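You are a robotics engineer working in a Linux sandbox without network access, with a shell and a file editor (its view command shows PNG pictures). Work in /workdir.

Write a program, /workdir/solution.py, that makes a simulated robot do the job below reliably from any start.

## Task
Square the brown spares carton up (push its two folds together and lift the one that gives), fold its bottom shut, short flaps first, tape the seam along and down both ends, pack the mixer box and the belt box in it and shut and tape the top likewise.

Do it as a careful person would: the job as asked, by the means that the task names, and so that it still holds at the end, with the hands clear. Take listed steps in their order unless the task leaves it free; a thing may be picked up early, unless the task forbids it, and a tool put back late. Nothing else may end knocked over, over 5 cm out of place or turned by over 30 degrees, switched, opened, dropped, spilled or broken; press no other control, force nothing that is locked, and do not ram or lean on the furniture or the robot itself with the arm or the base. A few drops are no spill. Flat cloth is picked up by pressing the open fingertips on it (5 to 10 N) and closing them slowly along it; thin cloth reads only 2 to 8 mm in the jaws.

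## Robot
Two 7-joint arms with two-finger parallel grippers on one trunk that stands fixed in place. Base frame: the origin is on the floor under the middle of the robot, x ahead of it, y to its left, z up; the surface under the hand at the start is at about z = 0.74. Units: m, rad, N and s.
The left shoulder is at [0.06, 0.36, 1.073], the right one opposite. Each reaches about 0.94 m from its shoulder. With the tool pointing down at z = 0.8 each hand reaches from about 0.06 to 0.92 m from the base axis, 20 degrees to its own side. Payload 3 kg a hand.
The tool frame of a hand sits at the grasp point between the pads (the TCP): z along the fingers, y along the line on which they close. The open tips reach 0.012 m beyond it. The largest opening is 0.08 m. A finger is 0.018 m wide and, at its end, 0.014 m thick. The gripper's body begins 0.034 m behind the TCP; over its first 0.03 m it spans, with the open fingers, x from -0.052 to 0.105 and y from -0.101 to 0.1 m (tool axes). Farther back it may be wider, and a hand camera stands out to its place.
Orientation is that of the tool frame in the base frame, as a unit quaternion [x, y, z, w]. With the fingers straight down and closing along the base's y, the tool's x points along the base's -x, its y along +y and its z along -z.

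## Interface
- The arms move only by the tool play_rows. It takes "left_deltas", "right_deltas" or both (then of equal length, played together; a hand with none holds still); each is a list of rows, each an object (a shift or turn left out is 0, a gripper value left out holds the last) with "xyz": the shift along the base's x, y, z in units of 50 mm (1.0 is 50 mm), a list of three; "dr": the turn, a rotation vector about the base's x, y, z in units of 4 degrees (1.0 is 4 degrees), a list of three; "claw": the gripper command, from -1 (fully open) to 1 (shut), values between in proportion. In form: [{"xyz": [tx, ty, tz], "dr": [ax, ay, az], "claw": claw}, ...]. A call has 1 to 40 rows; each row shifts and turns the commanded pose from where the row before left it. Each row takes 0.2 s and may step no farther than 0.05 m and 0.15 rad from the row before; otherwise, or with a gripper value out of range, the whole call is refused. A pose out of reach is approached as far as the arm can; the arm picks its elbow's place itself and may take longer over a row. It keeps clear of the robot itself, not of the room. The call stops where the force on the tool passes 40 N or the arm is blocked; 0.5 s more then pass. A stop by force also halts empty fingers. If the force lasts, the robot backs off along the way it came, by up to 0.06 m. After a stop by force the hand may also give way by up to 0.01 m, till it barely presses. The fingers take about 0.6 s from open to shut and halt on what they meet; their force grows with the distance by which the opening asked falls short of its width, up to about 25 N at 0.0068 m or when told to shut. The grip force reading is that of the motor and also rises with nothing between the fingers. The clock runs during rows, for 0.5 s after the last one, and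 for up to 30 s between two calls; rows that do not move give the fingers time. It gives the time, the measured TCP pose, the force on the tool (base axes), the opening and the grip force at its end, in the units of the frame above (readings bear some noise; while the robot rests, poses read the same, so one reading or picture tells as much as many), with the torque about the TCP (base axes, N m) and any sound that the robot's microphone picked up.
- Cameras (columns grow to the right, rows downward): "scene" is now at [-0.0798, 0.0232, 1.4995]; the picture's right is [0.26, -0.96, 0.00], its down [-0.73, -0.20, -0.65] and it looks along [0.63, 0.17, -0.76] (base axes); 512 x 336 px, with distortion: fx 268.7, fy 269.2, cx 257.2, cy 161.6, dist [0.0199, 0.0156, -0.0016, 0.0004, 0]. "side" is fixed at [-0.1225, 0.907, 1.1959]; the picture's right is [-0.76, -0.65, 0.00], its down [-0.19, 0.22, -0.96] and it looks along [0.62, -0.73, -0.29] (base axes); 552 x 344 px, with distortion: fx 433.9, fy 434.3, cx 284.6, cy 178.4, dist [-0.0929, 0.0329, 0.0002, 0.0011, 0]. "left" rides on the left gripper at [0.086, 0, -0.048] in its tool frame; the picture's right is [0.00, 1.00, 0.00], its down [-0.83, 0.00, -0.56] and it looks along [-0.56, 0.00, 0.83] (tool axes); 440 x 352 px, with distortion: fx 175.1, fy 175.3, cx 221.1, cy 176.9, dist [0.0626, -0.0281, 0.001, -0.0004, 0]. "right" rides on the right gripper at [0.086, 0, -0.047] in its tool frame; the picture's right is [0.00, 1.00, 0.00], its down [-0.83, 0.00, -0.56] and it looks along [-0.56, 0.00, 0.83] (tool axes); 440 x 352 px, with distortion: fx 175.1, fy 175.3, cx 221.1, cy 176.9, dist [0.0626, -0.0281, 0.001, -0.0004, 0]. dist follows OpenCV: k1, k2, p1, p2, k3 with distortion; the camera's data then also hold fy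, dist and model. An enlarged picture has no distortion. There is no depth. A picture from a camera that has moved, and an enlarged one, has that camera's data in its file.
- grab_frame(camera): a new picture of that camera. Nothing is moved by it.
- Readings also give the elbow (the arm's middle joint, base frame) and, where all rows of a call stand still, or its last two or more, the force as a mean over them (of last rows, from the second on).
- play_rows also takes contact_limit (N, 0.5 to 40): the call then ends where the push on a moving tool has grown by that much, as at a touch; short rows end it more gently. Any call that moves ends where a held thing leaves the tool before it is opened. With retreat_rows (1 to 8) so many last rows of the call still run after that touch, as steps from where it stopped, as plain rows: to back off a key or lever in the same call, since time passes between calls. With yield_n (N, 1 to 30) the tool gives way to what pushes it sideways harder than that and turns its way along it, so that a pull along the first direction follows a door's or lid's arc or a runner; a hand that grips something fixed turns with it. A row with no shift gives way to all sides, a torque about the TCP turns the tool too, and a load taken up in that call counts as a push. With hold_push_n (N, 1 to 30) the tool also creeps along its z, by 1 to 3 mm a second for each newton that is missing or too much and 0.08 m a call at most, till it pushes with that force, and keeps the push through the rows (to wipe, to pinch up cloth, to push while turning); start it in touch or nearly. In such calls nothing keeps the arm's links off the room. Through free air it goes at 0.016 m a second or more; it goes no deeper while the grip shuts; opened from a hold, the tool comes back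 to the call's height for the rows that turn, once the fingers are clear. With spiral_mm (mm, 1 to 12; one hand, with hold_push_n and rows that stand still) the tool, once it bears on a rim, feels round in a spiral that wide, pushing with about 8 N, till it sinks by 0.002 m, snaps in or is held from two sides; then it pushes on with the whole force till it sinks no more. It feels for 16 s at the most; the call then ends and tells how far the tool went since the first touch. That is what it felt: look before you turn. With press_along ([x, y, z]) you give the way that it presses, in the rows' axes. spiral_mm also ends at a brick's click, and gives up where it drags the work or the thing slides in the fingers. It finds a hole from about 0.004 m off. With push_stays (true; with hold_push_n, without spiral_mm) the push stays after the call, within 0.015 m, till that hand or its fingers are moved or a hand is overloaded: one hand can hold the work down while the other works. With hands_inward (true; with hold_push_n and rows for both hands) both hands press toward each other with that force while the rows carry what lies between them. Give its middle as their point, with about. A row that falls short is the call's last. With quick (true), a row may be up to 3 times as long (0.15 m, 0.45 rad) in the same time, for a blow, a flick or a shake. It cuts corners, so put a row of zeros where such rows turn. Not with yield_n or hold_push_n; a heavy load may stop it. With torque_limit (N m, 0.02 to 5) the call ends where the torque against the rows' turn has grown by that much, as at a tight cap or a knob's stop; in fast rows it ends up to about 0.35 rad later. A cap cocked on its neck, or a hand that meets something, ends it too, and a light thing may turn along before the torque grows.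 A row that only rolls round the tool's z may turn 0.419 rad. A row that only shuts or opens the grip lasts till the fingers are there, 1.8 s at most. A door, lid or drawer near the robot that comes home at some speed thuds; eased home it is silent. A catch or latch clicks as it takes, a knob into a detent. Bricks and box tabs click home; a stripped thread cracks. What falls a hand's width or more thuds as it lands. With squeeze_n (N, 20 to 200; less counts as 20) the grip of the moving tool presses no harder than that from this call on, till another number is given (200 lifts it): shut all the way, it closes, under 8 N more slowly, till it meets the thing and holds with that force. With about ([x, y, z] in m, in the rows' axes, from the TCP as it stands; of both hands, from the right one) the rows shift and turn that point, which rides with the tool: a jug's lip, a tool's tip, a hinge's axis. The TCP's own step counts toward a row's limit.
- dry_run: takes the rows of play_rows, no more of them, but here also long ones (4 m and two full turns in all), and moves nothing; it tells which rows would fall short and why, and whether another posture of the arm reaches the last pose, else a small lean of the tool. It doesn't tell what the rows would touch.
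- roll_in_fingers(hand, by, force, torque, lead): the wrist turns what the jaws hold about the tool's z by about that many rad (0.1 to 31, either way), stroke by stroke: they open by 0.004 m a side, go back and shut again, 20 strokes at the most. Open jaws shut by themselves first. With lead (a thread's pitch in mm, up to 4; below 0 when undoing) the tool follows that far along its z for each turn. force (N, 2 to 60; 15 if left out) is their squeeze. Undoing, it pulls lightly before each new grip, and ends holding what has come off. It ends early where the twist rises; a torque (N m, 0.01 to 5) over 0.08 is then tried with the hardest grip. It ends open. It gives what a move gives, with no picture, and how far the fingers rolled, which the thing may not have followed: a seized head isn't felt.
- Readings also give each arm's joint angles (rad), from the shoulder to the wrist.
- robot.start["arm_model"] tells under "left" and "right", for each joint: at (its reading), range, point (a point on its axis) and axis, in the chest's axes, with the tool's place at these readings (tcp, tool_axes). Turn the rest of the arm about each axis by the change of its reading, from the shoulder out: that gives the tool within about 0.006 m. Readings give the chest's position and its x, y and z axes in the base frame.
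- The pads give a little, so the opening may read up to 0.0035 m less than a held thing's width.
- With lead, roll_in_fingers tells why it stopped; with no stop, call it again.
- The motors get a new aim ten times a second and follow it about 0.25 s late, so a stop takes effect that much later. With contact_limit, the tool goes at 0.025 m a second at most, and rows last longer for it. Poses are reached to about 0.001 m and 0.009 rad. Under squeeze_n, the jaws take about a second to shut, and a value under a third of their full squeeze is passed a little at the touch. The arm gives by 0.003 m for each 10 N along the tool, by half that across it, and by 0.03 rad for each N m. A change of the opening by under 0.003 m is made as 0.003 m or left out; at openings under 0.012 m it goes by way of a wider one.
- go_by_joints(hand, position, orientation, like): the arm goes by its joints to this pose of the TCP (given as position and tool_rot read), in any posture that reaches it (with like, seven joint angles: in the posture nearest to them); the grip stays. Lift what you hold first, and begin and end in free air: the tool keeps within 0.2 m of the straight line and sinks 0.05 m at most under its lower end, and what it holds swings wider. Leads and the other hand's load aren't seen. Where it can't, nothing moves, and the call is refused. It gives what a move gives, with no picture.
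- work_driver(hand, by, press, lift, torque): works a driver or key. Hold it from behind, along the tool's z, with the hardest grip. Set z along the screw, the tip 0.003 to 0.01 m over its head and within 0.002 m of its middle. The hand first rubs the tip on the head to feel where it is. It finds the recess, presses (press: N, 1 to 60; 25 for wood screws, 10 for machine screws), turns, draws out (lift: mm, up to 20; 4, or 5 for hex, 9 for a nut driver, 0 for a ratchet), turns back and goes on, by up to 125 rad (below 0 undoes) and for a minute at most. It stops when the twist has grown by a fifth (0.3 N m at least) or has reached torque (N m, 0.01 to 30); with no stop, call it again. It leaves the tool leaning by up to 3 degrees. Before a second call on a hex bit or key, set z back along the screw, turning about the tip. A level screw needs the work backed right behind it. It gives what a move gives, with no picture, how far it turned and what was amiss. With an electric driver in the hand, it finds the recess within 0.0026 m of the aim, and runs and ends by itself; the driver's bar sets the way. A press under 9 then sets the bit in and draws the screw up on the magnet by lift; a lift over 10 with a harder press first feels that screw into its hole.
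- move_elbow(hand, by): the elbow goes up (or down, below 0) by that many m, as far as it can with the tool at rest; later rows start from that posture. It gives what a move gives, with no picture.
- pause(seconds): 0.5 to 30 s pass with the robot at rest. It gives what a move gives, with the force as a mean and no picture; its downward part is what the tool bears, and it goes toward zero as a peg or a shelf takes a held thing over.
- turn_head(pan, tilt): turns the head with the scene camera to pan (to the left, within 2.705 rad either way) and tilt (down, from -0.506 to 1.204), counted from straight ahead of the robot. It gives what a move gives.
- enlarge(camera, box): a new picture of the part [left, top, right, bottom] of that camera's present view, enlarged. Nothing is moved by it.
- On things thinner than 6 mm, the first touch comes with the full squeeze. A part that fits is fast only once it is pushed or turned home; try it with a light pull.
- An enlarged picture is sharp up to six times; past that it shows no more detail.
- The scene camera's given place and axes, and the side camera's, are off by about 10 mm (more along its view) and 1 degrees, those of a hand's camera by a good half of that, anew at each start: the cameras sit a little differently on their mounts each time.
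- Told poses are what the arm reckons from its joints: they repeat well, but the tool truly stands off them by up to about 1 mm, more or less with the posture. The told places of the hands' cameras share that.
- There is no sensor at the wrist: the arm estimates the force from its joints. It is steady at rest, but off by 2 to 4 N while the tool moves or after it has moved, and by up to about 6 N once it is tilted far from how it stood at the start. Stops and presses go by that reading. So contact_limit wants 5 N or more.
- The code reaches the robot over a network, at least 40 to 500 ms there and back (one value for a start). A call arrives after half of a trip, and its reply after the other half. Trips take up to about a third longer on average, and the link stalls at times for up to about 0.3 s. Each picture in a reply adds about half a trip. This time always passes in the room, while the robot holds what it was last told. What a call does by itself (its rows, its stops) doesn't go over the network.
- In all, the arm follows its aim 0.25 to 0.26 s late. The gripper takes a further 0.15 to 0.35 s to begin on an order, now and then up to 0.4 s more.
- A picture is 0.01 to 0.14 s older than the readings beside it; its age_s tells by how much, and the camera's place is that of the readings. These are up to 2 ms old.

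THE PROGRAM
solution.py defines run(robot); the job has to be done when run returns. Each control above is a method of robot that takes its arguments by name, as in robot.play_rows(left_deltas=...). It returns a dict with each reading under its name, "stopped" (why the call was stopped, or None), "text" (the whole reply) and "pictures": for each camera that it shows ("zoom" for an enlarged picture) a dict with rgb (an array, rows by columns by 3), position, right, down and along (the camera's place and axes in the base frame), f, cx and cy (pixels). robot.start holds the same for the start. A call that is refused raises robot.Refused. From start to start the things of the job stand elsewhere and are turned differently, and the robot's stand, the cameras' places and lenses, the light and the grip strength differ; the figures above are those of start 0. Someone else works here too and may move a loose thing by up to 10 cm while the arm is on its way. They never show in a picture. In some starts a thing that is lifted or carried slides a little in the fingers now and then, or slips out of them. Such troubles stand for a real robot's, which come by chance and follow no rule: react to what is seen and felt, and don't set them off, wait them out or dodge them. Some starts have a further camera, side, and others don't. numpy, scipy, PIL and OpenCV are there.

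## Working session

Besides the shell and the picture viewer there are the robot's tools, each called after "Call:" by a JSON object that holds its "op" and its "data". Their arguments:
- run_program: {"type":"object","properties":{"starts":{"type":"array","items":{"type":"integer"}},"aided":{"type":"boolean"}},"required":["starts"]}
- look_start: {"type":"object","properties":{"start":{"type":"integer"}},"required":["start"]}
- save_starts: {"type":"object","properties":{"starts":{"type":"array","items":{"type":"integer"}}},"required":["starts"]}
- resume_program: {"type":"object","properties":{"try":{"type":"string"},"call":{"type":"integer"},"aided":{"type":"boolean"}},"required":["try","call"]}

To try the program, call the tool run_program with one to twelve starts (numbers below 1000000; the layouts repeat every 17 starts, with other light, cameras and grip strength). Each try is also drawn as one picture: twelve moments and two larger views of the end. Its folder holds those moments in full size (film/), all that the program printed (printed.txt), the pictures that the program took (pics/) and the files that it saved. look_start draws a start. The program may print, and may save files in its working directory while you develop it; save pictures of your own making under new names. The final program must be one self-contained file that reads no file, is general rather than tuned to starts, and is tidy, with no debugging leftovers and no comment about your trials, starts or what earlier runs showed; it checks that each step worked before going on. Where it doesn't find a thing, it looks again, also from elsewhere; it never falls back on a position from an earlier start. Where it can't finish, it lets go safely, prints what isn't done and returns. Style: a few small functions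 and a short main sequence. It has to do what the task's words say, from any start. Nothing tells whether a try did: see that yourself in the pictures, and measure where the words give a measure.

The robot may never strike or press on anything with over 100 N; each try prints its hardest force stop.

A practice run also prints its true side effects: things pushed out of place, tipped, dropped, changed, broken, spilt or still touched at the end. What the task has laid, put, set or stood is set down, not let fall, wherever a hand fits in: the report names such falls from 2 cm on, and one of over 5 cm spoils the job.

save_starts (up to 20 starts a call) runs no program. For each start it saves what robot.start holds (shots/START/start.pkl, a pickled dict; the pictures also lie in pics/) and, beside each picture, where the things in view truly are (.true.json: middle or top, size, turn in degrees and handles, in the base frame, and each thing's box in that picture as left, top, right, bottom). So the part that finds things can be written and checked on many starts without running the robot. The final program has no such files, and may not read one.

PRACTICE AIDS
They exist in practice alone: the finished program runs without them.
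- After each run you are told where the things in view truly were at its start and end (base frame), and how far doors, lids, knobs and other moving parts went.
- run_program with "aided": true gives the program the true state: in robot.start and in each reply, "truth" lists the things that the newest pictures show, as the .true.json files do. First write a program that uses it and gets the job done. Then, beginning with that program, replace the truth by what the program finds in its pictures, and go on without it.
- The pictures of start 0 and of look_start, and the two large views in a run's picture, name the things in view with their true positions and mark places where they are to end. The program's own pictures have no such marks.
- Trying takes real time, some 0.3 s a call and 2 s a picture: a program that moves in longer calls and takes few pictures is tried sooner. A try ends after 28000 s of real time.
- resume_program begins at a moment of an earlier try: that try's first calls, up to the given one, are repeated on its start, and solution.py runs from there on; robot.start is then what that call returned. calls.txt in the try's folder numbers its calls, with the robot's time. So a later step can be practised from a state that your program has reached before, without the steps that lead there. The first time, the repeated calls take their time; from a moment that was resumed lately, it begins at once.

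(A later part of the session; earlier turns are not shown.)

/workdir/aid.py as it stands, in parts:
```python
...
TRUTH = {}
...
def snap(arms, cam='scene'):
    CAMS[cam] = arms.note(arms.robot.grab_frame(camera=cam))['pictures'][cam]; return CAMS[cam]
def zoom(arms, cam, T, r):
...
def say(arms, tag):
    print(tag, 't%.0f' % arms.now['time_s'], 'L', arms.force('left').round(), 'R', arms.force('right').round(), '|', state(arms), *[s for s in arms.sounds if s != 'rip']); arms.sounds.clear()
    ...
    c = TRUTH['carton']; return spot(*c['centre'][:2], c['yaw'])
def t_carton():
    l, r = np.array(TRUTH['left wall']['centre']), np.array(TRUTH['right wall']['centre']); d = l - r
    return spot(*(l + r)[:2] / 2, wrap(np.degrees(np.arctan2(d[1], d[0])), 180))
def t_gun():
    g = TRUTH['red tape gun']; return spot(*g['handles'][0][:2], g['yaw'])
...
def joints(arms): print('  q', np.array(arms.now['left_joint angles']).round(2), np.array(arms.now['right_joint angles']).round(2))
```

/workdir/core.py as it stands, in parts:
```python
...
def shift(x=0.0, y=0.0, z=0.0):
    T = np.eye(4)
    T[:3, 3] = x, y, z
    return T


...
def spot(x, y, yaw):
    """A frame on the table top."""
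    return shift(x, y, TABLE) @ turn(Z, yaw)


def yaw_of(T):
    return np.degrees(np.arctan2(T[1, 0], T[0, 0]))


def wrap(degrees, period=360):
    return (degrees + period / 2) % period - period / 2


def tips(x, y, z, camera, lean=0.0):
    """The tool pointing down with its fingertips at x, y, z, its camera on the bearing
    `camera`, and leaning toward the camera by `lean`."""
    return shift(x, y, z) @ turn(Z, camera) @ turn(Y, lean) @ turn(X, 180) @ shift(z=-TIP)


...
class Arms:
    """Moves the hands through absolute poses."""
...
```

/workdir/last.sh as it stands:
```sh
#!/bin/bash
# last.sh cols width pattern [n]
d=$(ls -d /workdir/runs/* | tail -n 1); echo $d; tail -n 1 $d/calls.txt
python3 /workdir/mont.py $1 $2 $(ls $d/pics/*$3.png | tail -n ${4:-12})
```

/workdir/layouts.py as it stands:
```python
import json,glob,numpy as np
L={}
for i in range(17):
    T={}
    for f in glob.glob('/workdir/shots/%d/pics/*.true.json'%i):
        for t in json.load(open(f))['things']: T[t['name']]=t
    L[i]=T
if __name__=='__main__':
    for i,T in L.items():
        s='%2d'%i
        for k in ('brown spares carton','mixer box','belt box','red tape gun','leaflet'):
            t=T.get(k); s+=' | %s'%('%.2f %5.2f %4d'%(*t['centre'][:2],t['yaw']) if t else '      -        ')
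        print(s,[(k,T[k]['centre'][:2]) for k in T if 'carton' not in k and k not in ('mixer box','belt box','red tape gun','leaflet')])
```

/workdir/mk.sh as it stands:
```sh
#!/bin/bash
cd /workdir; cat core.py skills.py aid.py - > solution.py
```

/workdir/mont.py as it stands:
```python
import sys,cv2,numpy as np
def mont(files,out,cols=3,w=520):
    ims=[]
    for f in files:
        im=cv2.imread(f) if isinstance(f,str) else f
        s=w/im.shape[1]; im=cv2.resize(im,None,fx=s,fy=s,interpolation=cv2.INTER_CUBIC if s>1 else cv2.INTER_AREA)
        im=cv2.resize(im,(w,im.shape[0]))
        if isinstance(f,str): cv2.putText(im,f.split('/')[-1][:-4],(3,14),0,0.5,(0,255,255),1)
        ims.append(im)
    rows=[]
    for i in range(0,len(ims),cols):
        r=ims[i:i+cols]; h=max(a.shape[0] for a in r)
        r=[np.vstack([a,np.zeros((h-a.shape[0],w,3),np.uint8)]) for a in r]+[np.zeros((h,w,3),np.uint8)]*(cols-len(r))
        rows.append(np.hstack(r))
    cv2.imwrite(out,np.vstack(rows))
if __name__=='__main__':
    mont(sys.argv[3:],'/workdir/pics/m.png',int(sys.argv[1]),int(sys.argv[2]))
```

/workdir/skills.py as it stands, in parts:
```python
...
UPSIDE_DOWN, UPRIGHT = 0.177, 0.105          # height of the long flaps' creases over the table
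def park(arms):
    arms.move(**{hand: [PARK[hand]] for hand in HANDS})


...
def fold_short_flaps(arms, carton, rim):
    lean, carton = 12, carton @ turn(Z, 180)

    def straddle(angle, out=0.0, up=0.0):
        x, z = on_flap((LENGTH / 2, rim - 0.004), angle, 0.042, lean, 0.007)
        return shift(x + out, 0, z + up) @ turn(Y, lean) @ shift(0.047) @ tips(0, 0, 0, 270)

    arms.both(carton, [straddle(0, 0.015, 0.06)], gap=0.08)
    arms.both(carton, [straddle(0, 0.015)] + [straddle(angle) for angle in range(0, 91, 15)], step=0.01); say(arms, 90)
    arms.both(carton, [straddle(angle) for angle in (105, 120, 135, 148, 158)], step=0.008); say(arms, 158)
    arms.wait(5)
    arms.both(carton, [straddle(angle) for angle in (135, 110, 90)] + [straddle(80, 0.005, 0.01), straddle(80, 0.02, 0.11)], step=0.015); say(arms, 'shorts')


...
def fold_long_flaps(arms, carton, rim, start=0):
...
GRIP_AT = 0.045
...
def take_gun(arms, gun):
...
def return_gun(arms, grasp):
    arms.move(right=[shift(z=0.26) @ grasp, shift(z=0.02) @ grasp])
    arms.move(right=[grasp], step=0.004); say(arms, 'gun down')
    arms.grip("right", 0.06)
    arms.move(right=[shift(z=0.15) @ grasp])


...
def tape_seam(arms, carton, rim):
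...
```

```bash
cd /workdir; sed -n 17,32p runs/031_start1/calls.txt | tr '\n' ';'; python3 - <<'E'
s=open('skills.py').read()
s=s.replace("angle, 0.042, lean, 0.007)","angle, np.interp(angle, [10, 75], [0.064, 0.042]), lean, 0.007)").replace("[straddle(0, 0.015, 0.06)], gap=0.08","[straddle(0, 0.015, 0.04)], gap=0.08")
s=s.replace("[straddle(angle) for angle in range(0, 91, 15)], step=0.01)","[straddle(angle) for angle in range(0, 91, 10)], step=0.01)")
open('skills.py','w').write(s)
E
./mk.sh <<'E'
def run(robot):
    arms=Arms(robot); snap(arms,'side'); snap(arms); C=t_carton()
    fold_short_flaps(arms,C,UPSIDE_DOWN)
    fold_long_flaps(arms,C,UPSIDE_DOWN); park(arms); snap(arms); joints(arms); C=t_carton(); print(C[:3,3],yaw_of(C))
    g=take_gun(arms,t_gun()); joints(arms)
    try: tape_seam(arms,C,UPSIDE_DOWN)
    except Trouble as e: print(e); return
    joints(arms); return_gun(arms,g); park(arms); zoom(arms,'scene',C@shift(z=0.15),0.15); say(arms,'end')
E
```

```text
17 74.7 s play_rows;18 75.0 s grab_frame;19 78.9 s play_rows;20 83.6 s play_rows;21 85.3 s play_rows;22 92.3 s play_rows;23 94.0 s play_rows;24 95.7 s play_rows;25 97.2 s play_rows;26 100.3 s play_rows;27 100.7 s grab_frame;28 104.7 s play_rows;29 109.6 s play_rows;30 112.3 s play_rows;31 118.2 s pause;32 122.0 s play_rows;
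```

Call:
{"op": "resume_program", "data": {"try": "031_start1", "call": 26, "aided": true}}

```text
start 1: the program crashed; ended at 102 s after 2 calls; force stops 0; side effects: none; picture: runs/032_start1/film.png
truly, at the start (base frame, m): brown spares carton middle [0.585, -0.035, 0.742], turned -90.0 degrees; mixer box middle [0.559, 0.243, 0.759], turned 63.0 degrees; brown spares carton inside top [0.54, -0.035, 0.818], turned -90.0 degrees; belt box middle [0.736, 0.246, 0.757], turned 80.0 degrees; brown spares carton back wall middle [0.585, -0.185, 0.751], turned to 178.0 degrees (shut 90.0, open 0.0); brown spares carton back top flap middle [0.674, -0.185, 0.751], turned to 0.0 degrees (shut 90.0, open 0.0); brown spares carton right wall middle [0.585, -0.22, 0.744], turned to 2.0 degrees (shut 90.0, open 0.0); brown spares carton right top flap middle [0.67, -0.22, 0.744], turned to -0.0 degrees (shut 90.0, open 0.0); brown spares carton back bottom flap middle [0.496, -0.185, 0.751], turned to 0.0 degrees (shut 90.0, open 0.0); brown spares carton front top flap middle [0.674, -0.035, 0.742], turned to 0.0 degrees (shut 90.0, open 0.0); brown spares carton left wall middle [0.585, 0.0, 0.748], turned to 2.0 degrees (shut 90.0, open 0.0); brown spares carton right bottom flap middle [0.5, -0.22, 0.744], turned to -0.0 degrees (shut 90.0, open 0.0); brown spares carton left top flap middle [0.67, 0.0, 0.748], turned to 0.0 degrees (shut 90.0, open 0.0); brown spares carton front bottom flap middle [0.496, -0.035, 0.742], turned to 0.0 degrees (shut 90.0, open 0.0); brown spares carton left bottom flap middle [0.5, 0.0, 0.748], turned to 0.0 degrees (shut 90.0, open 0.0); red tape gun middle [0.619, -0.436, 0.769], turned 10.0 degrees
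truly, at the end (base frame, m): brown spares carton middle [0.54, -0.183, 0.866], turned -10.0 degrees; mixer box middle [0.559, 0.243, 0.759], turned 63.0 degrees; brown spares carton inside top [0.553, -0.107, 0.911], turned -10.0 degrees; belt box middle [0.736, 0.246, 0.757], turned 80.0 degrees; brown spares carton front bottom flap middle [0.54, -0.183, 0.955], turned to 0.1 degrees (shut 90.0, open 0.0); red tape gun middle [0.619, -0.436, 0.769], turned 10.0 degrees; brown spares carton left bottom flap middle [0.445, -0.088, 0.951], turned to -0.0 degrees (shut 90.0, open 0.0); brown spares carton left wall middle [0.445, -0.088, 0.866], turned to 88.1 degrees (shut 90.0, open 0.0); brown spares carton front top flap middle [0.54, -0.183, 0.778], turned to 0.8 degrees (shut 90.0, open 0.0); brown spares carton right bottom flap middle [0.665, -0.127, 0.951], turned to 0.0 degrees (shut 90.0, open 0.0); brown spares carton back bottom flap middle [0.571, -0.033, 0.955], turned to -0.0 degrees (shut 90.0, open 0.0)
truly, parts that move: brown spares carton back wall turns from 90 (shut) to 0 (open) degrees: 178 at the start, 87.3 to 178 on the way, 91.9 at the end; brown spares carton back top flap turns from 90 (shut) to 0 (open) degrees: 0 at the start, 0 to 0 on the way, 0 at the end; brown spares carton right wall turns from 90 (shut) to 0 (open) degrees: 2 at the start, 2 to 92.7 on the way, 88.1 at the end; brown spares carton right top flap turns from 90 (shut) to 0 (open) degrees: -0 at the start, -0 to -0 on the way, 0 at the end; brown spares carton back bottom flap turns from 90 (shut) to 0 (open) degrees: 0 at the start, -2.3 to 0 on the way, -0 at the end; brown spares carton front top flap turns from 90 (shut) to 0 (open) degrees: 0 at the start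, 0 to 0.8 on the way, 0.8 at the end; brown spares carton left wall turns from 90 (shut) to 0 (open) degrees: 2 at the start, 2 to 92.7 on the way, 88.1 at the end; brown spares carton right bottom flap turns from 90 (shut) to 0 (open) degrees: -0 at the start, -0 to -0 on the way, 0 at the end
Traceback (most recent call last):
  File "solution.py", line 365, in run
    arms=Arms(robot); snap(arms,'side'); snap(arms); C=t_carton()
                                                       ~~~~~~~~^^
  File "solution.py", line 357, in t_carton
    l, r = np.array(TRUTH['left wall']['centre']), np.array(TRUTH['right wall']['centre']); d = l - r
                                                            ~~~~~^^^^^^^^^^^^^^
KeyError: 'right wall'
```

```bash
cd /workdir; python3 - <<'E'
s=open('aid.py').read()
a=s.index('def t_carton'); b=s.index('def t_gun')
s=s[:a]+'''def t_carton():
    c = TRUTH['carton']; t = TRUTH['inside top']; p = t.get('centre') or t.get('top')
    return spot(*p[:2], wrap(c['yaw'], 180))
'''+s[b:]
open('aid.py','w').write(s)
E
grep -h -A6 '"brown spares carton inside' shots/1/pics/000_scene.true.json | head -12; python3 -c "
from layouts import L
for k in ('brown spares carton inside','brown spares carton inside top'): print(L[1].get(k))"
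```

```text
{"time_s": 0.0, "things": [{"name": "brown spares carton", "centre": [0.585, -0.035, 0.742], "size": [0.22, 0.101, 0.004], "yaw": -90.0, "tilt": 0, "foot_top_z": [0.74, 0.743]}, {"name": "mixer box", "centre": [0.559, 0.243, 0.759], "size": [0.13, 0.05, 0.038], "yaw": 63.0, "tilt": 0, "foot_top_z": [0.74, 0.778], "box": [199, 160, 227, 181]}, {"name": "brown spares carton inside", "top": [0.54, -0.035, 0.818], "size": [0.208, 0.138], "yaw": -90.0}, {"name": "belt box", "centre": [0.736, 0.246, 0.757], "size": [0.1, 0.054, 0.034], "yaw": 80.0, "tilt": 0, "foot_top_z": [0.74, 0.774], "box": [207, 140, 227, 153]}, {"name": "brown spares carton back wall", "centre": [0.585, -0.185, 0.751], "moves": "turns", "axis": [-1.0, 0.0, 0.0], "pivot": [0.585, -0.295, 0.749], "now": 178.0, "shut_open": [90.0, 0.0], "box": [275, 161, 322, 177]}, {"name": "brown spares carton back top flap", "centre": [0.674, -0.185, 0.751], "handles": [[0.704, -0.185, 0.751]], "moves": "turns", "axis": [0.0, 1.0, 0.0], "pivot": [0.636, -0.185, 0.751], "now": 0.0, "shut_open": [90.0, 0.0], "box": [275, 151, 318, 162]}, {"name": "brown spares carton right wall", "centre": [0.585, -0.22, 0.744], "moves": "turns", "axis": [-1.0, 0.0, 0.0], "pivot": [0.585, -0.145, 0.743], "now": 2.0, "shut_open": [90.0, 0.0]}, {"name": "brown spares carton right top flap", "centre": [0.67, -0.22, 0.744], "handles": [[0.7, -0.22, 0.744]], "moves": "turns", "axis": [0.0, -1.0, 0.03], "pivot": [0.632, -0.22, 0.744], "now": -0.0, "shut_open": [90.0, 0.0]}, {"name": "brown spares carton back bottom flap", "centre": [0.496, -0.185, 0.751], "handles": [[0.466, -0.221, 0.751]], "moves": "turns", "axis": [0.0, -1.0, 0.0], "pivot": [0.534, -0.185, 0.751], "now": 0.0, "shut_open": [90.0, 0.0], "box": [277, 176, 324, 191]},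 {"name": "brown spares carton front top flap", "centre": [0.674, -0.035, 0.742], "handles": [[0.704, -0.035, 0.742]], "moves": "turns", "axis": [0.0, -1.0, 0.0], "pivot": [0.636, -0.035, 0.742], "now": 0.0, "shut_open": [90.0, 0.0]}, {"name": "brown spares carton left wall", "centre": [0.585, 0.0, 0.748], "moves": "turns", "axis": [-1.0, 0.0, 0.0], "pivot": [0.585, -0.075, 0.749], "now": 2.0, "shut_open": [90.0, 0.0], "box": [246, 162, 276, 176]}, {"name": "brown spares carton right bottom flap", "centre": [0.5, -0.22, 0.744], "handles": [[0.47, -0.196, 0.744]], "moves": "turns", "axis": [0.0, 1.0, -0.03], "pivot": [0.538, -0.22, 0.744], "now": -0.0, "shut_open": [90.0, 0.0]}, {"name": "brown spares carton left top flap", "centre": [0.67, 0.0, 0.748], "handles": [[0.7, 0.0, 0.748]], "moves": "turns", "axis": [0.0, 1.0, -0.03], "pivot": [0.632, 0.0, 0.748], "now": 0.0, "shut_open": [90.0, 0.0], "box": [247, 152, 275, 162]}, {"name": "brown spares carton front bottom flap", "centre": [0.496, -0.035, 0.742], "handles": [[0.466, 0.0, 0.742]], "moves": "turns", "axis": [0.0, 1.0, 0.0], "pivot": [0.534, -0.035, 0.742], "now": 0.0, "shut_open": [90.0, 0.0], "box": [246, 177, 292, 191]}, {"name": "brown spares carton left bottom flap", "centre": [0.5, 0.0, 0.748], "handles": [[0.47, -0.024, 0.749]], "moves": "turns", "axis": [0.0, -1.0, 0.03], "pivot": [0.538, 0.0, 0.748], "now": 0.0, "shut_open": [90.0, 0.0], "box": [246, 176, 276, 189]}, {"name": "red tape gun", "centre": [0.619, -0.436, 0.769], "size": [0.307, 0.125, 0.058], "yaw": 10.0, "tilt": 0, "foot_top_z": [0.74, 0.798], "handles": [[0.53, -0.47, 0.769]], "box": [331, 138, 370, 188]}]}
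{'name': 'brown spares carton inside', 'top': [0.54, -0.035, 0.818], 'size': [0.208, 0.138], 'yaw': -90.0}
None
```

```bash
cd /workdir; sed -i "s/t = TRUTH\['inside top'\]; p = t.get('centre') or t.get('top')/p = TRUTH['inside']['top']/" aid.py; sed -n '/^def run/,$p' solution.py > /tmp/r.py; ./mk.sh < /tmp/r.py; grep -n "def t_carton" -A3 solution.py
```

```text
356:def t_carton():
357-    c = TRUTH['carton']; p = TRUTH['inside']['top']
358-    return spot(*p[:2], wrap(c['yaw'], 180))
359-def t_gun():
```

Call:
{"op": "resume_program", "data": {"try": "031_start1", "call": 26, "aided": true}}

```text
start 1: the program crashed; ended at 168 s after 18 calls; force stops 0; side effects: none; picture: runs/033_start1/film.png
truly, at the start (base frame, m): brown spares carton middle [0.585, -0.035, 0.742], turned -90.0 degrees; mixer box middle [0.559, 0.243, 0.759], turned 63.0 degrees; brown spares carton inside top [0.54, -0.035, 0.818], turned -90.0 degrees; belt box middle [0.736, 0.246, 0.757], turned 80.0 degrees; brown spares carton back wall middle [0.585, -0.185, 0.751], turned to 178.0 degrees (shut 90.0, open 0.0); brown spares carton back top flap middle [0.674, -0.185, 0.751], turned to 0.0 degrees (shut 90.0, open 0.0); brown spares carton right wall middle [0.585, -0.22, 0.744], turned to 2.0 degrees (shut 90.0, open 0.0); brown spares carton right top flap middle [0.67, -0.22, 0.744], turned to -0.0 degrees (shut 90.0, open 0.0); brown spares carton back bottom flap middle [0.496, -0.185, 0.751], turned to 0.0 degrees (shut 90.0, open 0.0); brown spares carton front top flap middle [0.674, -0.035, 0.742], turned to 0.0 degrees (shut 90.0, open 0.0); brown spares carton left wall middle [0.585, 0.0, 0.748], turned to 2.0 degrees (shut 90.0,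 open 0.0); brown spares carton right bottom flap middle [0.5, -0.22, 0.744], turned to -0.0 degrees (shut 90.0, open 0.0); brown spares carton left top flap middle [0.67, 0.0, 0.748], turned to 0.0 degrees (shut 90.0, open 0.0); brown spares carton front bottom flap middle [0.496, -0.035, 0.742], turned to 0.0 degrees (shut 90.0, open 0.0); brown spares carton left bottom flap middle [0.5, 0.0, 0.748], turned to 0.0 degrees (shut 90.0, open 0.0); red tape gun middle [0.619, -0.436, 0.769], turned 10.0 degrees
truly, at the end (base frame, m): brown spares carton middle [0.539, -0.182, 0.866], turned -10.0 degrees; mixer box middle [0.559, 0.243, 0.759], turned 63.0 degrees; brown spares carton inside top [0.552, -0.106, 0.911], turned -10.0 degrees; belt box middle [0.736, 0.246, 0.757], turned 80.0 degrees; red tape gun middle [0.606, -0.463, 0.769], turned -1.0 degrees; brown spares carton front bottom flap middle [0.544, -0.152, 0.94], turned to 53.3 degrees (shut 90.0, open 0.0); brown spares carton front top flap middle [0.539, -0.181, 0.778], turned to 0.8 degrees (shut 90.0, open 0.0); brown spares carton right bottom flap middle [0.626, -0.118, 0.913], turned to 90.9 degrees (shut 90.0, open 0.0); brown spares carton right wall middle [0.663, -0.125, 0.866], turned to 89.0 degrees (shut 90.0, open 0.0); brown spares carton left bottom flap middle [0.48, -0.094, 0.915], turned to 87.9 degrees (shut 90.0, open 0.0); brown spares carton right top flap middle [0.663, -0.125, 0.782], turned to 0.0 degrees (shut 90.0, open 0.0); brown spares carton back bottom flap middle [0.562, -0.06, 0.941], turned to 52.1 degrees (shut 90.0, open 0.0); brown spares carton left wall middle [0.443, -0.087, 0.866], turned to 89.0 degrees (shut 90.0, open 0.0); brown spares carton left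 top flap middle [0.443, -0.087, 0.782], turned to -0.0 degrees (shut 90.0, open 0.0); brown spares carton back wall middle [0.567, -0.031, 0.866], turned to 91.0 degrees (shut 90.0, open 0.0)
truly, parts that move: brown spares carton back wall turns from 90 (shut) to 0 (open) degrees: 178 at the start, 90.6 to 178 on the way, 91 at the end; brown spares carton back top flap turns from 90 (shut) to 0 (open) degrees: 0 at the start, 0 to 1.3 on the way, 1.2 at the end; brown spares carton right wall turns from 90 (shut) to 0 (open) degrees: 2 at the start, 2 to 89.4 on the way, 89 at the end; brown spares carton right top flap turns from 90 (shut) to 0 (open) degrees: -0 at the start, -0 to -0 on the way, 0 at the end; brown spares carton back bottom flap turns from 90 (shut) to 0 (open) degrees: 0 at the start, 0 to 88.5 on the way, 52.1 at the end; brown spares carton front top flap turns from 90 (shut) to 0 (open) degrees: 0 at the start, 0 to 0.8 on the way, 0.8 at the end; brown spares carton left wall turns from 90 (shut) to 0 (open) degrees: 2 at the start, 2 to 89.4 on the way, 89 at the end; brown spares carton right bottom flap turns from 90 (shut) to 0 (open) degrees: -0 at the start, -0 to 152.5 on the way, 90.9 at the end
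90 t110 L [2. 1. 6.] R [-1.  1.  6.] | lbf=82 lw=89 rbf=85 [0.538, -0.183, 0.866] y-10 t90
158 t113 L [ 2. -1.  6.] R [-1. -0.  4.] | lbf=147 lw=89 rbf=152 [0.538, -0.183, 0.866] y-10 t90
shorts t122 L [-0.  1. -0.] R [-0. -0. -0.] | lbf=87 lw=89 rbf=91 [0.538, -0.184, 0.866] y-10 t90
longs down t130 L [1. 6. 6.] R [-0. -6.  7.] | Bb=88 fbf=90 lbf=90 lw=89 rbf=90 [0.539, -0.182, 0.866] y-10 t90
longs t154 L [0. 1. 1.] R [ 1. -0. -1.] | Bb=52 fbf=53 lbf=87 lw=89 rbf=90 [0.539, -0.182, 0.866] y-10 t90
  q [-0.78 -0.78  0.66  2.57  0.47  1.27 -0.41] [ 0.1  -0.59 -0.34  2.55 -0.2   1.16 -0.09]
[ 0.552 -0.106  0.74 ] -9.999999999999998
gap 0.0218
 1.093]
left_tool_rot: [-0.005, 1.0, 0.002, -0.001]
left_force: [-0.4, -0.1, 0.5]
left_wrist_torque: [0.2, -0.11, 0.11]
left_finger_gap: 0.0596
left_finger_force: 0.1
left_joint angles: [-0.775, -0.778, 0.663, 2.567, 0.464, 1.267, -0.407]
left_elbow: [-0.03, 0.201, 1.3441]
right_position: [0.5753, -0.463, 0.9529]
right_tool_rot: [-0.087, 0.996, 0.001, -0.002]
right_force: [0.1, -0.7, 0.9]
right_wrist_torque: [0.04, -0.06, -0.09]
right_finger_gap: 0.0
right_finger_force: 28.3
right_joint angles: [0.223, 0.106, -0.422, 2.278, 0.063, 0.771, -0.417]
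right_elbow: [0.1731, -0.3689, 1.3788]
right joints allow a turn about the tool's z of: [2.443, -3.142]
chest position: [0.0001, -0.0, 1.0731]
chest axes: [[1.0, -0.0001, 0.0], [0.0001, 1.0, 0.0], [0.0, 0.0, 1.0]]
head pan, tilt: [0.033, 0.815]
stopped in row 5 (right hand): the held thing left the tool; the commanded pose is now the measured one
Traceback (most recent call last):
  File "solution.py", line 368, in run
    g=take_gun(arms,t_gun()); joints(arms)
  File "solution.py", line 240, in take_gun
    arms.move(right=[shift(z=0.26) @ grasp])
    ~~~~~~~~~^^^^^^^^^^^^^^^^^^^^^^^^^^^^^^^
  File "solution.py", line 105, in move
    raise Trouble(reply["stopped"] or "a pose was out of reach")
<run_path>.Trouble: stopped in row 5 (right hand): the held thing left the tool; the commanded pose is now the measured one
```

```bash
cd /workdir; tail -n 8 runs/033_start1/calls.txt | tr '\n' ';'; ls runs/033_start1/film; python3 mont.py 2 700 $(ls runs/033_start1/film/* | tail -n 2); grep -n "def take_gun" -A14 runs/020_start1/solution.py | head -30
```

```text
37 154.2 s play_rows;38 158.0 s play_rows;39 158.4 s grab_frame;40 161.2 s play_rows;41 162.7 s play_rows;42 164.6 s play_rows;43 166.3 s play_rows;44 168.1 s play_rows;00_97s.png
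01_101s.png
02_101s.png
03_110s.png
04_119s.png
05_125s.png
06_125s.png
07_150s.png
08_158s.png
09_168s.png
10_168s.png
11_168s.png
176:def take_gun(b):
177-    g=b.T['red tape gun']; u=np.array([*cs(g['yaw']),0]); p=np.array(g['handles'][0])+UG*u; p[2]=0.767; R=frame(-Z,x=-u)
178-    b.path(right=[(p+0.15*Z,R),(p+0.04*Z,R)],gr=0.06); b.go('right',p,step=0.015)
179-    print('gap',b.grip('right',0)); b.snap('right')
180-    b.by('right',0.05*Z,step=0.01); b.by('right',0.2*Z,hold=3); b.say('gun up'); print(b.last['right_wrist_torque'],b.last['right_finger_gap'],b.last['right_finger_force']); b.snap('right')
181-    return p,R
182-def gunpose(O,zr,a,n,s,z,th):
183-    """roller centre s along the seam and z over the lid"""
184-    ct,st=cs(th); u=ct*a+st*Z; v=st*a-ct*Z
185-    c=O+s*a+(zr+0.007-TZ+z)*Z
186-    return c-(0.230-UG)*u+0.034*v+0.003*n,frame(n,x=-u)
187-def run(robot):
188-    b=Bot(robot); b.snap('side'); b.snap('scene')
189-    O,zr,a,n=upright(b); print(O,zr,a,n)
190-    take_gun(b)
```

View /workdir/pics/m.png

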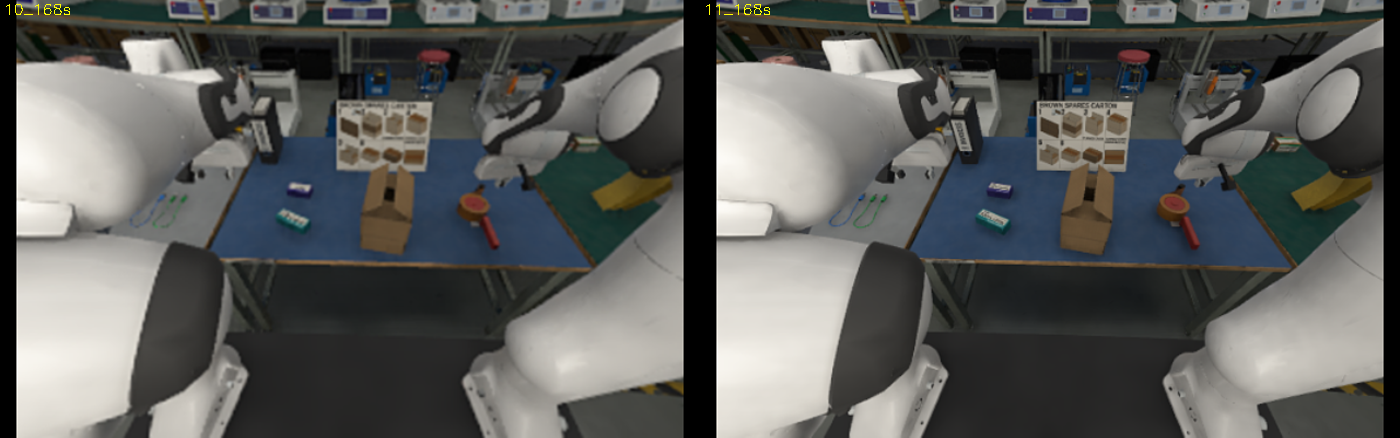

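```bash
cd /workdir
./mk.sh <<'E'
def run(robot):
    arms=Arms(robot); snap(arms,'side'); snap(arms); C=t_carton(); print(C[:3,3],yaw_of(C))
    try:
        g=take_gun(arms,t_gun()); joints(arms)
        tape_seam(arms,C,UPSIDE_DOWN)
    except Trouble as e: print(e); return
    joints(arms); return_gun(arms,g); park(arms); zoom(arms,'scene',C@shift(z=0.15),0.15); say(arms,'end')
E
```

```text
(no output)
```

Call:
{"op": "resume_program", "data": {"try": "033_start1", "call": 44, "aided": true}}

```text
start 1: the program ran to its end; ended at 173 s after 4 calls; force stops 1, the hardest at 43 N; side effects: sc gun is still touched; picture: runs/034_start1/film.png
truly, at the start (base frame, m): brown spares carton middle [0.585, -0.035, 0.742], turned -90.0 degrees; mixer box middle [0.559, 0.243, 0.759], turned 63.0 degrees; brown spares carton inside top [0.54, -0.035, 0.818], turned -90.0 degrees; belt box middle [0.736, 0.246, 0.757], turned 80.0 degrees; brown spares carton back wall middle [0.585, -0.185, 0.751], turned to 178.0 degrees (shut 90.0, open 0.0); brown spares carton back top flap middle [0.674, -0.185, 0.751], turned to 0.0 degrees (shut 90.0, open 0.0); brown spares carton right wall middle [0.585, -0.22, 0.744], turned to 2.0 degrees (shut 90.0, open 0.0); brown spares carton right top flap middle [0.67, -0.22, 0.744], turned to -0.0 degrees (shut 90.0, open 0.0); brown spares carton back bottom flap middle [0.496, -0.185, 0.751], turned to 0.0 degrees (shut 90.0, open 0.0); brown spares carton front top flap middle [0.674, -0.035, 0.742], turned to 0.0 degrees (shut 90.0, open 0.0); brown spares carton left wall middle [0.585, 0.0, 0.748], turned to 2.0 degrees (shut 90.0, open 0.0); brown spares carton right bottom flap middle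 [0.5, -0.22, 0.744], turned to -0.0 degrees (shut 90.0, open 0.0); brown spares carton left top flap middle [0.67, 0.0, 0.748], turned to 0.0 degrees (shut 90.0, open 0.0); brown spares carton front bottom flap middle [0.496, -0.035, 0.742], turned to 0.0 degrees (shut 90.0, open 0.0); brown spares carton left bottom flap middle [0.5, 0.0, 0.748], turned to 0.0 degrees (shut 90.0, open 0.0); red tape gun middle [0.619, -0.436, 0.769], turned 10.0 degrees
truly, at the end (base frame, m): brown spares carton middle [0.539, -0.182, 0.866], turned -10.0 degrees; mixer box middle [0.559, 0.243, 0.759], turned 63.0 degrees; brown spares carton inside top [0.552, -0.106, 0.911], turned -10.0 degrees; belt box middle [0.736, 0.246, 0.757], turned 80.0 degrees; red tape gun middle [0.582, -0.483, 0.769], turned 0.0 degrees; brown spares carton front top flap middle [0.539, -0.181, 0.778], turned to 0.8 degrees (shut 90.0, open 0.0); brown spares carton front bottom flap middle [0.544, -0.152, 0.94], turned to 53.3 degrees (shut 90.0, open 0.0); brown spares carton right top flap middle [0.663, -0.125, 0.782], turned to 0.0 degrees (shut 90.0, open 0.0); brown spares carton right wall middle [0.663, -0.125, 0.866], turned to 89.0 degrees (shut 90.0, open 0.0); brown spares carton right bottom flap middle [0.626, -0.118, 0.913], turned to 90.9 degrees (shut 90.0, open 0.0); brown spares carton left bottom flap middle [0.48, -0.094, 0.915], turned to 87.9 degrees (shut 90.0, open 0.0); brown spares carton left top flap middle [0.443, -0.087, 0.782], turned to -0.0 degrees (shut 90.0, open 0.0); brown spares carton left wall middle [0.443, -0.087, 0.866], turned to 89.0 degrees (shut 90.0, open 0.0); brown spares carton back bottom flap middle [0.562, -0.06, 0.941], turned to 52.1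 degrees (shut 90.0, open 0.0); brown spares carton back top flap middle [0.567, -0.031, 0.778], turned to 1.2 degrees (shut 90.0, open 0.0); brown spares carton back wall middle [0.567, -0.031, 0.866], turned to 91.0 degrees (shut 90.0, open 0.0)
truly, parts that move: brown spares carton back wall turns from 90 (shut) to 0 (open) degrees: 178 at the start, 90.6 to 178 on the way, 91 at the end; brown spares carton back top flap turns from 90 (shut) to 0 (open) degrees: 0 at the start, 0 to 1.3 on the way, 1.2 at the end; brown spares carton right wall turns from 90 (shut) to 0 (open) degrees: 2 at the start, 2 to 89.4 on the way, 89 at the end; brown spares carton right top flap turns from 90 (shut) to 0 (open) degrees: -0 at the start, -0 to -0 on the way, 0 at the end; brown spares carton back bottom flap turns from 90 (shut) to 0 (open) degrees: 0 at the start, 0 to 88.5 on the way, 52.1 at the end; brown spares carton front top flap turns from 90 (shut) to 0 (open) degrees: 0 at the start, 0 to 0.8 on the way, 0.8 at the end; brown spares carton left wall turns from 90 (shut) to 0 (open) degrees: 2 at the start, 2 to 89.4 on the way, 89 at the end; brown spares carton right bottom flap turns from 90 (shut) to 0 (open) degrees: -0 at the start, -0 to 152.5 on the way, 90.9 at the end
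[ 0.552 -0.106  0.74 ] -9.999999999999998
ist_torque: [0.08, -0.15, 0.03]
left_finger_gap: 0.0596
left_finger_force: 0.1
left_joint angles: [-0.775, -0.778, 0.661, 2.567, 0.464, 1.267, -0.407]
left_elbow: [-0.03, 0.2009, 1.344]
right_position: [0.5788, -0.4646, 0.8055]
right_tool_rot: [-0.084, 0.996, -0.016, 0.007]
right_force: [-1.1, 1.2, 3.2]
right_wrist_torque: [-0.07, -0.18, -0.06]
right_finger_gap: 0.0598
right_finger_force: 0.0
right_joint angles: [0.183, 0.454, -0.342, 2.29, 0.298, 0.417, -0.564]
right_elbow: [0.27, -0.3491, 1.3231]
right joints allow a turn about the tool's z of: [3.142, -4.014]
chest position: [0.0001, -0.0, 1.0731]
chest axes: [[1.0, 0.0, 0.0], [0.0, 1.0, 0.0], [0.0, 0.0, 1.0]]
head pan, tilt: [0.033, 0.815]
stops so far: 1, the hardest at 43 N
stopped in row 3 (right hand): the force on the tool passed its limit at 43 N (the readings are from after the stop); the commanded pose is now the measured one
stopped in row 3 (right hand): the force on the tool passed its limit at 43 N (the readings are from after the stop); the commanded pose is now the measured one
```

```bash
cd /workdir; tail -n 7 runs/034_start1/calls.txt | tr '\n' ';'; ls runs/034_start1/film runs/034_start1/pics | tr '\n' ' '; python3 mont.py 3 560 $(ls runs/034_start1/pics/*.png | tail -n 2) $(ls runs/034_start1/film/* | tail -n 4)
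```

```text
42 164.6 s play_rows;43 166.3 s play_rows;44 168.4 s play_rows;45 168.8 s grab_frame;46 169.4 s grab_frame;47 171.7 s play_rows;48 173.2 s play_rows;runs/034_start1/film: 00_97s.png 01_105s.png 02_105s.png 03_113s.png 04_122s.png 05_130s.png 06_130s.png 07_150s.png 08_161s.png 09_169s.png 10_169s.png 11_173s.png  runs/034_start1/pics: 069_side.json 069_side.png 070_scene.json 070_scene.png 
```

View /workdir/pics/m.png

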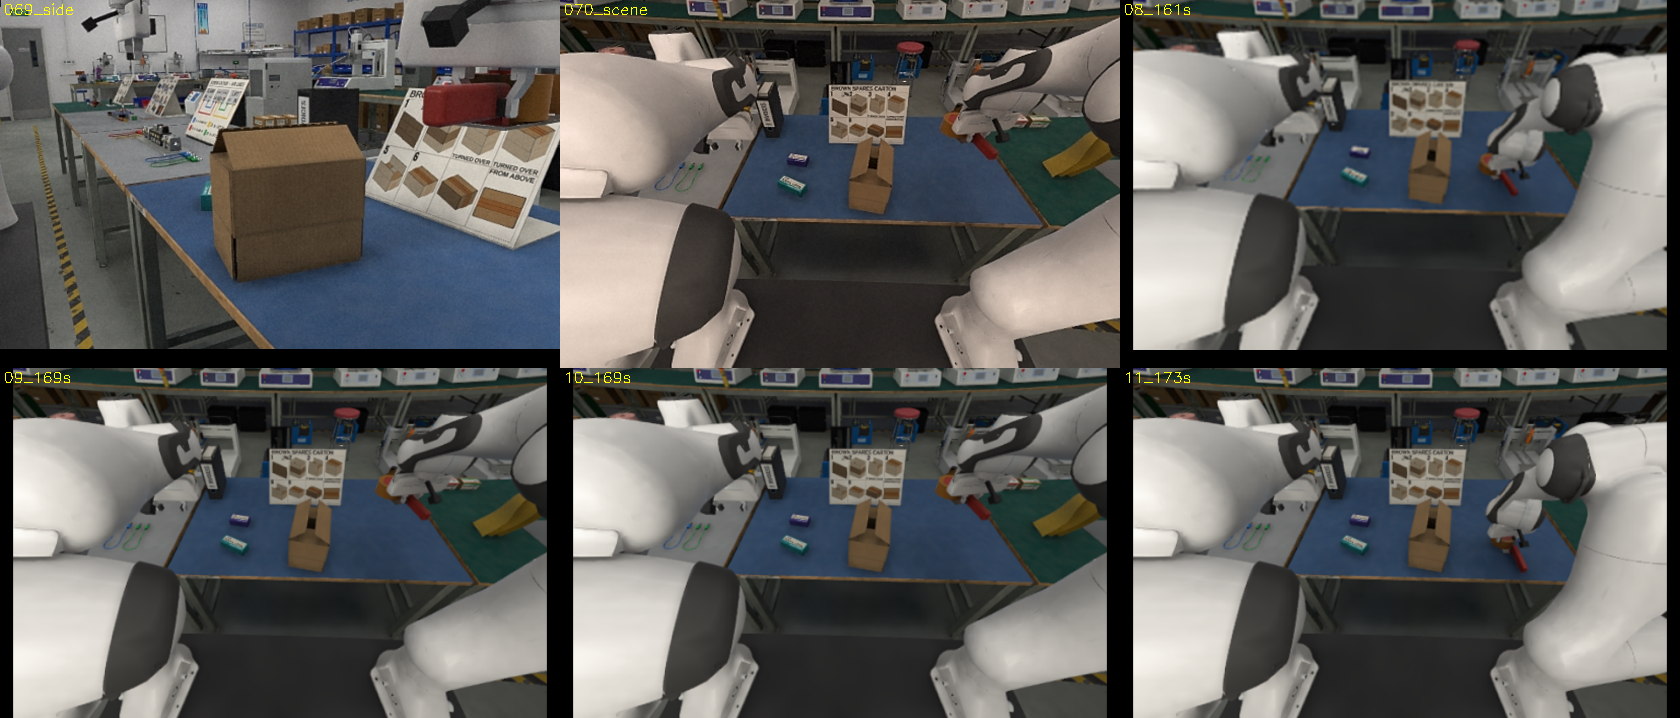

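```bash
cd /workdir
./mk.sh <<'E'
def run(robot):
    arms=Arms(robot); snap(arms,'side'); snap(arms); C=t_carton(); print(C[:3,3],yaw_of(C),arms.now['right_finger_gap'])
    try:
        g=spot(0.53,-0.47,10)@tips(GRIP_AT, 0, 0.015, 180)
        if not 0.015<arms.now['right_finger_gap']<0.03: g=take_gun(arms,t_gun())
        tape_seam(arms,C,UPSIDE_DOWN)
    except Trouble as e: print(e); return
    joints(arms); return_gun(arms,g); park(arms); zoom(arms,'scene',C@shift(z=0.15),0.15); say(arms,'end')
E
```

```text
(no output)
```

Call:
{"op": "resume_program", "data": {"try": "033_start1", "call": 44, "aided": true}}

```text
start 1: the program ran to its end; ended at 257 s after 28 calls; force stops 0; side effects: none; picture: runs/035_start1/film.png
truly, at the start (base frame, m): brown spares carton middle [0.585, -0.035, 0.742], turned -90.0 degrees; mixer box middle [0.559, 0.243, 0.759], turned 63.0 degrees; brown spares carton inside top [0.54, -0.035, 0.818], turned -90.0 degrees; belt box middle [0.736, 0.246, 0.757], turned 80.0 degrees; brown spares carton back wall middle [0.585, -0.185, 0.751], turned to 178.0 degrees (shut 90.0, open 0.0); brown spares carton back top flap middle [0.674, -0.185, 0.751], turned to 0.0 degrees (shut 90.0, open 0.0); brown spares carton right wall middle [0.585, -0.22, 0.744], turned to 2.0 degrees (shut 90.0, open 0.0); brown spares carton right top flap middle [0.67, -0.22, 0.744], turned to -0.0 degrees (shut 90.0, open 0.0); brown spares carton back bottom flap middle [0.496, -0.185, 0.751], turned to 0.0 degrees (shut 90.0, open 0.0); brown spares carton front top flap middle [0.674, -0.035, 0.742], turned to 0.0 degrees (shut 90.0, open 0.0); brown spares carton left wall middle [0.585, 0.0, 0.748], turned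 to 2.0 degrees (shut 90.0, open 0.0); brown spares carton right bottom flap middle [0.5, -0.22, 0.744], turned to -0.0 degrees (shut 90.0, open 0.0); brown spares carton left top flap middle [0.67, 0.0, 0.748], turned to 0.0 degrees (shut 90.0, open 0.0); brown spares carton front bottom flap middle [0.496, -0.035, 0.742], turned to 0.0 degrees (shut 90.0, open 0.0); brown spares carton left bottom flap middle [0.5, 0.0, 0.748], turned to 0.0 degrees (shut 90.0, open 0.0); red tape gun middle [0.619, -0.436, 0.769], turned 10.0 degrees
truly, at the end (base frame, m): brown spares carton middle [0.541, -0.181, 0.866], turned -9.0 degrees; mixer box middle [0.559, 0.243, 0.759], turned 63.0 degrees; brown spares carton inside top [0.553, -0.105, 0.911], turned -9.0 degrees; belt box middle [0.736, 0.246, 0.757], turned 80.0 degrees; brown spares carton front bottom flap middle [0.547, -0.143, 0.917], turned to 90.3 degrees (shut 90.0, open 0.0); red tape gun middle [0.619, -0.437, 0.769], turned 10.0 degrees; brown spares carton left bottom flap middle [0.482, -0.094, 0.913], turned to 90.0 degrees (shut 90.0, open 0.0); brown spares carton left wall middle [0.444, -0.087, 0.866], turned to 89.1 degrees (shut 90.0, open 0.0); brown spares carton front top flap middle [0.541, -0.18, 0.778], turned to 0.9 degrees (shut 90.0, open 0.0)
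truly, parts that move: brown spares carton back wall turns from 90 (shut) to 0 (open) degrees: 178 at the start, 90.9 to 178 on the way, 90.9 at the end; brown spares carton back top flap turns from 90 (shut) to 0 (open) degrees: 0 at the start, 0 to 2.3 on the way, 2.1 at the end; brown spares carton right wall turns from 90 (shut) to 0 (open) degrees: 2 at the start, 2 to 89.1 on the way, 89.1 at the end; brown spares carton right top flap turns from 90 (shut) to 0 (open) degrees: -0 at the start, -0 to -0 on the way, 0 at the end; brown spares carton back bottom flap turns from 90 (shut) to 0 (open) degrees: 0 at the start, 0 to 90.3 on the way, 90.3 at the end; brown spares carton front top flap turns from 90 (shut) to 0 (open) degrees: 0 at the start, 0 to 0.9 on the way, 0.9 at the end; brown spares carton left wall turns from 90 (shut) to 0 (open) degrees: 2 at the start, 2 to 89.1 on the way, 89.1 at the end; brown spares carton right bottom flap turns from 90 (shut) to 0 (open) degrees: -0 at the start, -0 to 90.9 on the way, 90.8 at the end
[ 0.552 -0.106  0.74 ] -9.999999999999998 0.0218
clamp roller [139.   -0.   19.9] F [ 2.8  0.8 -3.9] 0.0218 LF [ 1. -1. 13.]
near roller [134.3   0.8 -49.7] F [ 2.4 -0.1 -3.1] 0.0218 LF [ 1.  1. 12.]
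press roller [125.7   0.5 -50.9] F [ 8.   0.5 -4.2] 0.0218 LF [ 0.  1. 12.] rip
top roller [68.   1.   9.7] F [3.6 0.7 4.3] 0.0218 LF [ 1. -1. 11.] rip rip
steady roller [67.7  0.8  9.5] F [2.4 0.1 3.3] 0.0218 LF [-4.  1. 13.]
top roller [-111.    -0.8    8.1] F [2.4 0.7 3.3] 0.0218 LF [-4.  0. 13.] rip rip rip rip rip rip rip rip
down roller [-123.4   -1.3  -52.8] F [-0.6  0.1 -2.3] 0.0218 LF [-1.  1. 12.] rip rip
38 roller [-124.8   -2.4  -53. ] F [-2.7  0.2 -3.6] 0.0218 LF [ 0.  1. 11.] snap
32 roller [-127.5   -1.8  -53.6] F [-2.3  2.  -4.7] 0.0218 LF [-0.  1. 11.]
26 roller [-130.2   -0.9  -51.1] F [-4.5 -1.3 -0.1] 0.0218 LF [ 0.  1. 11.]
20 roller [-134.1    0.2  -49.1] F [-8.5  0.1  7.9] 0.022 LF [ 1.  1. 10.]
14 roller [-136.1    1.   -45.8] F [-9.6  0.2 12.5] 0.0223 LF [ 2.  1. 10.]
off roller [-150.9   -0.5  -50.7] F [ 3.2 -0.2 -3.6] 0.0218 LF [ 0.  1. 11.]
away roller [-47.3  -1.9  98.7] F [ 1.7  1.1 -3.6] 0.0218 LF [-2. -0. 11.]
  q [-2.35  0.8   2.46  2.57 -0.49  1.27  0.44] [ 0.41 -0.23 -0.22  2.37  1.73  1.23  0.96]
gun down t250 L [0. 0. 2.] R [ 1. -0. -1.] | Bb=90 Bt=2 fbf=90 lbf=90 lw=89 rbf=90 [0.541, -0.181, 0.866] y-9 t90
end t256 L [-1. -0.  1.] R [ 1.  0. -0.] | fbf=90 lbf=90 lw=89 rbf=90 [0.541, -0.181, 0.866] y-9 t90
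```

```bash
cd /workdir; ./last.sh 2 800 zoom; tail -n 30 runs/035_start1/calls.txt | tr '\n' ';'
```

```text
/workdir/runs/035_start1
72 256.4 s enlarge
43 166.3 s play_rows;44 168.4 s play_rows;45 168.8 s grab_frame;46 169.4 s grab_frame;47 175.7 s play_rows;48 179.8 s play_rows;49 182.7 s play_rows;50 184.8 s play_rows;51 187.1 s play_rows;52 194.4 s play_rows;53 198.9 s play_rows;54 201.2 s play_rows;55 210.1 s play_rows;56 213.5 s play_rows;57 221.2 s play_rows;58 223.5 s play_rows;59 225.6 s play_rows;60 227.7 s play_rows;61 229.8 s play_rows;62 231.9 s play_rows;63 232.3 s enlarge;64 234.7 s play_rows;65 237.2 s play_rows;66 241.8 s play_rows;67 247.8 s play_rows;68 249.9 s play_rows;69 252.2 s play_rows;70 253.9 s play_rows;71 256.0 s play_rows;72 256.4 s enlarge;
```

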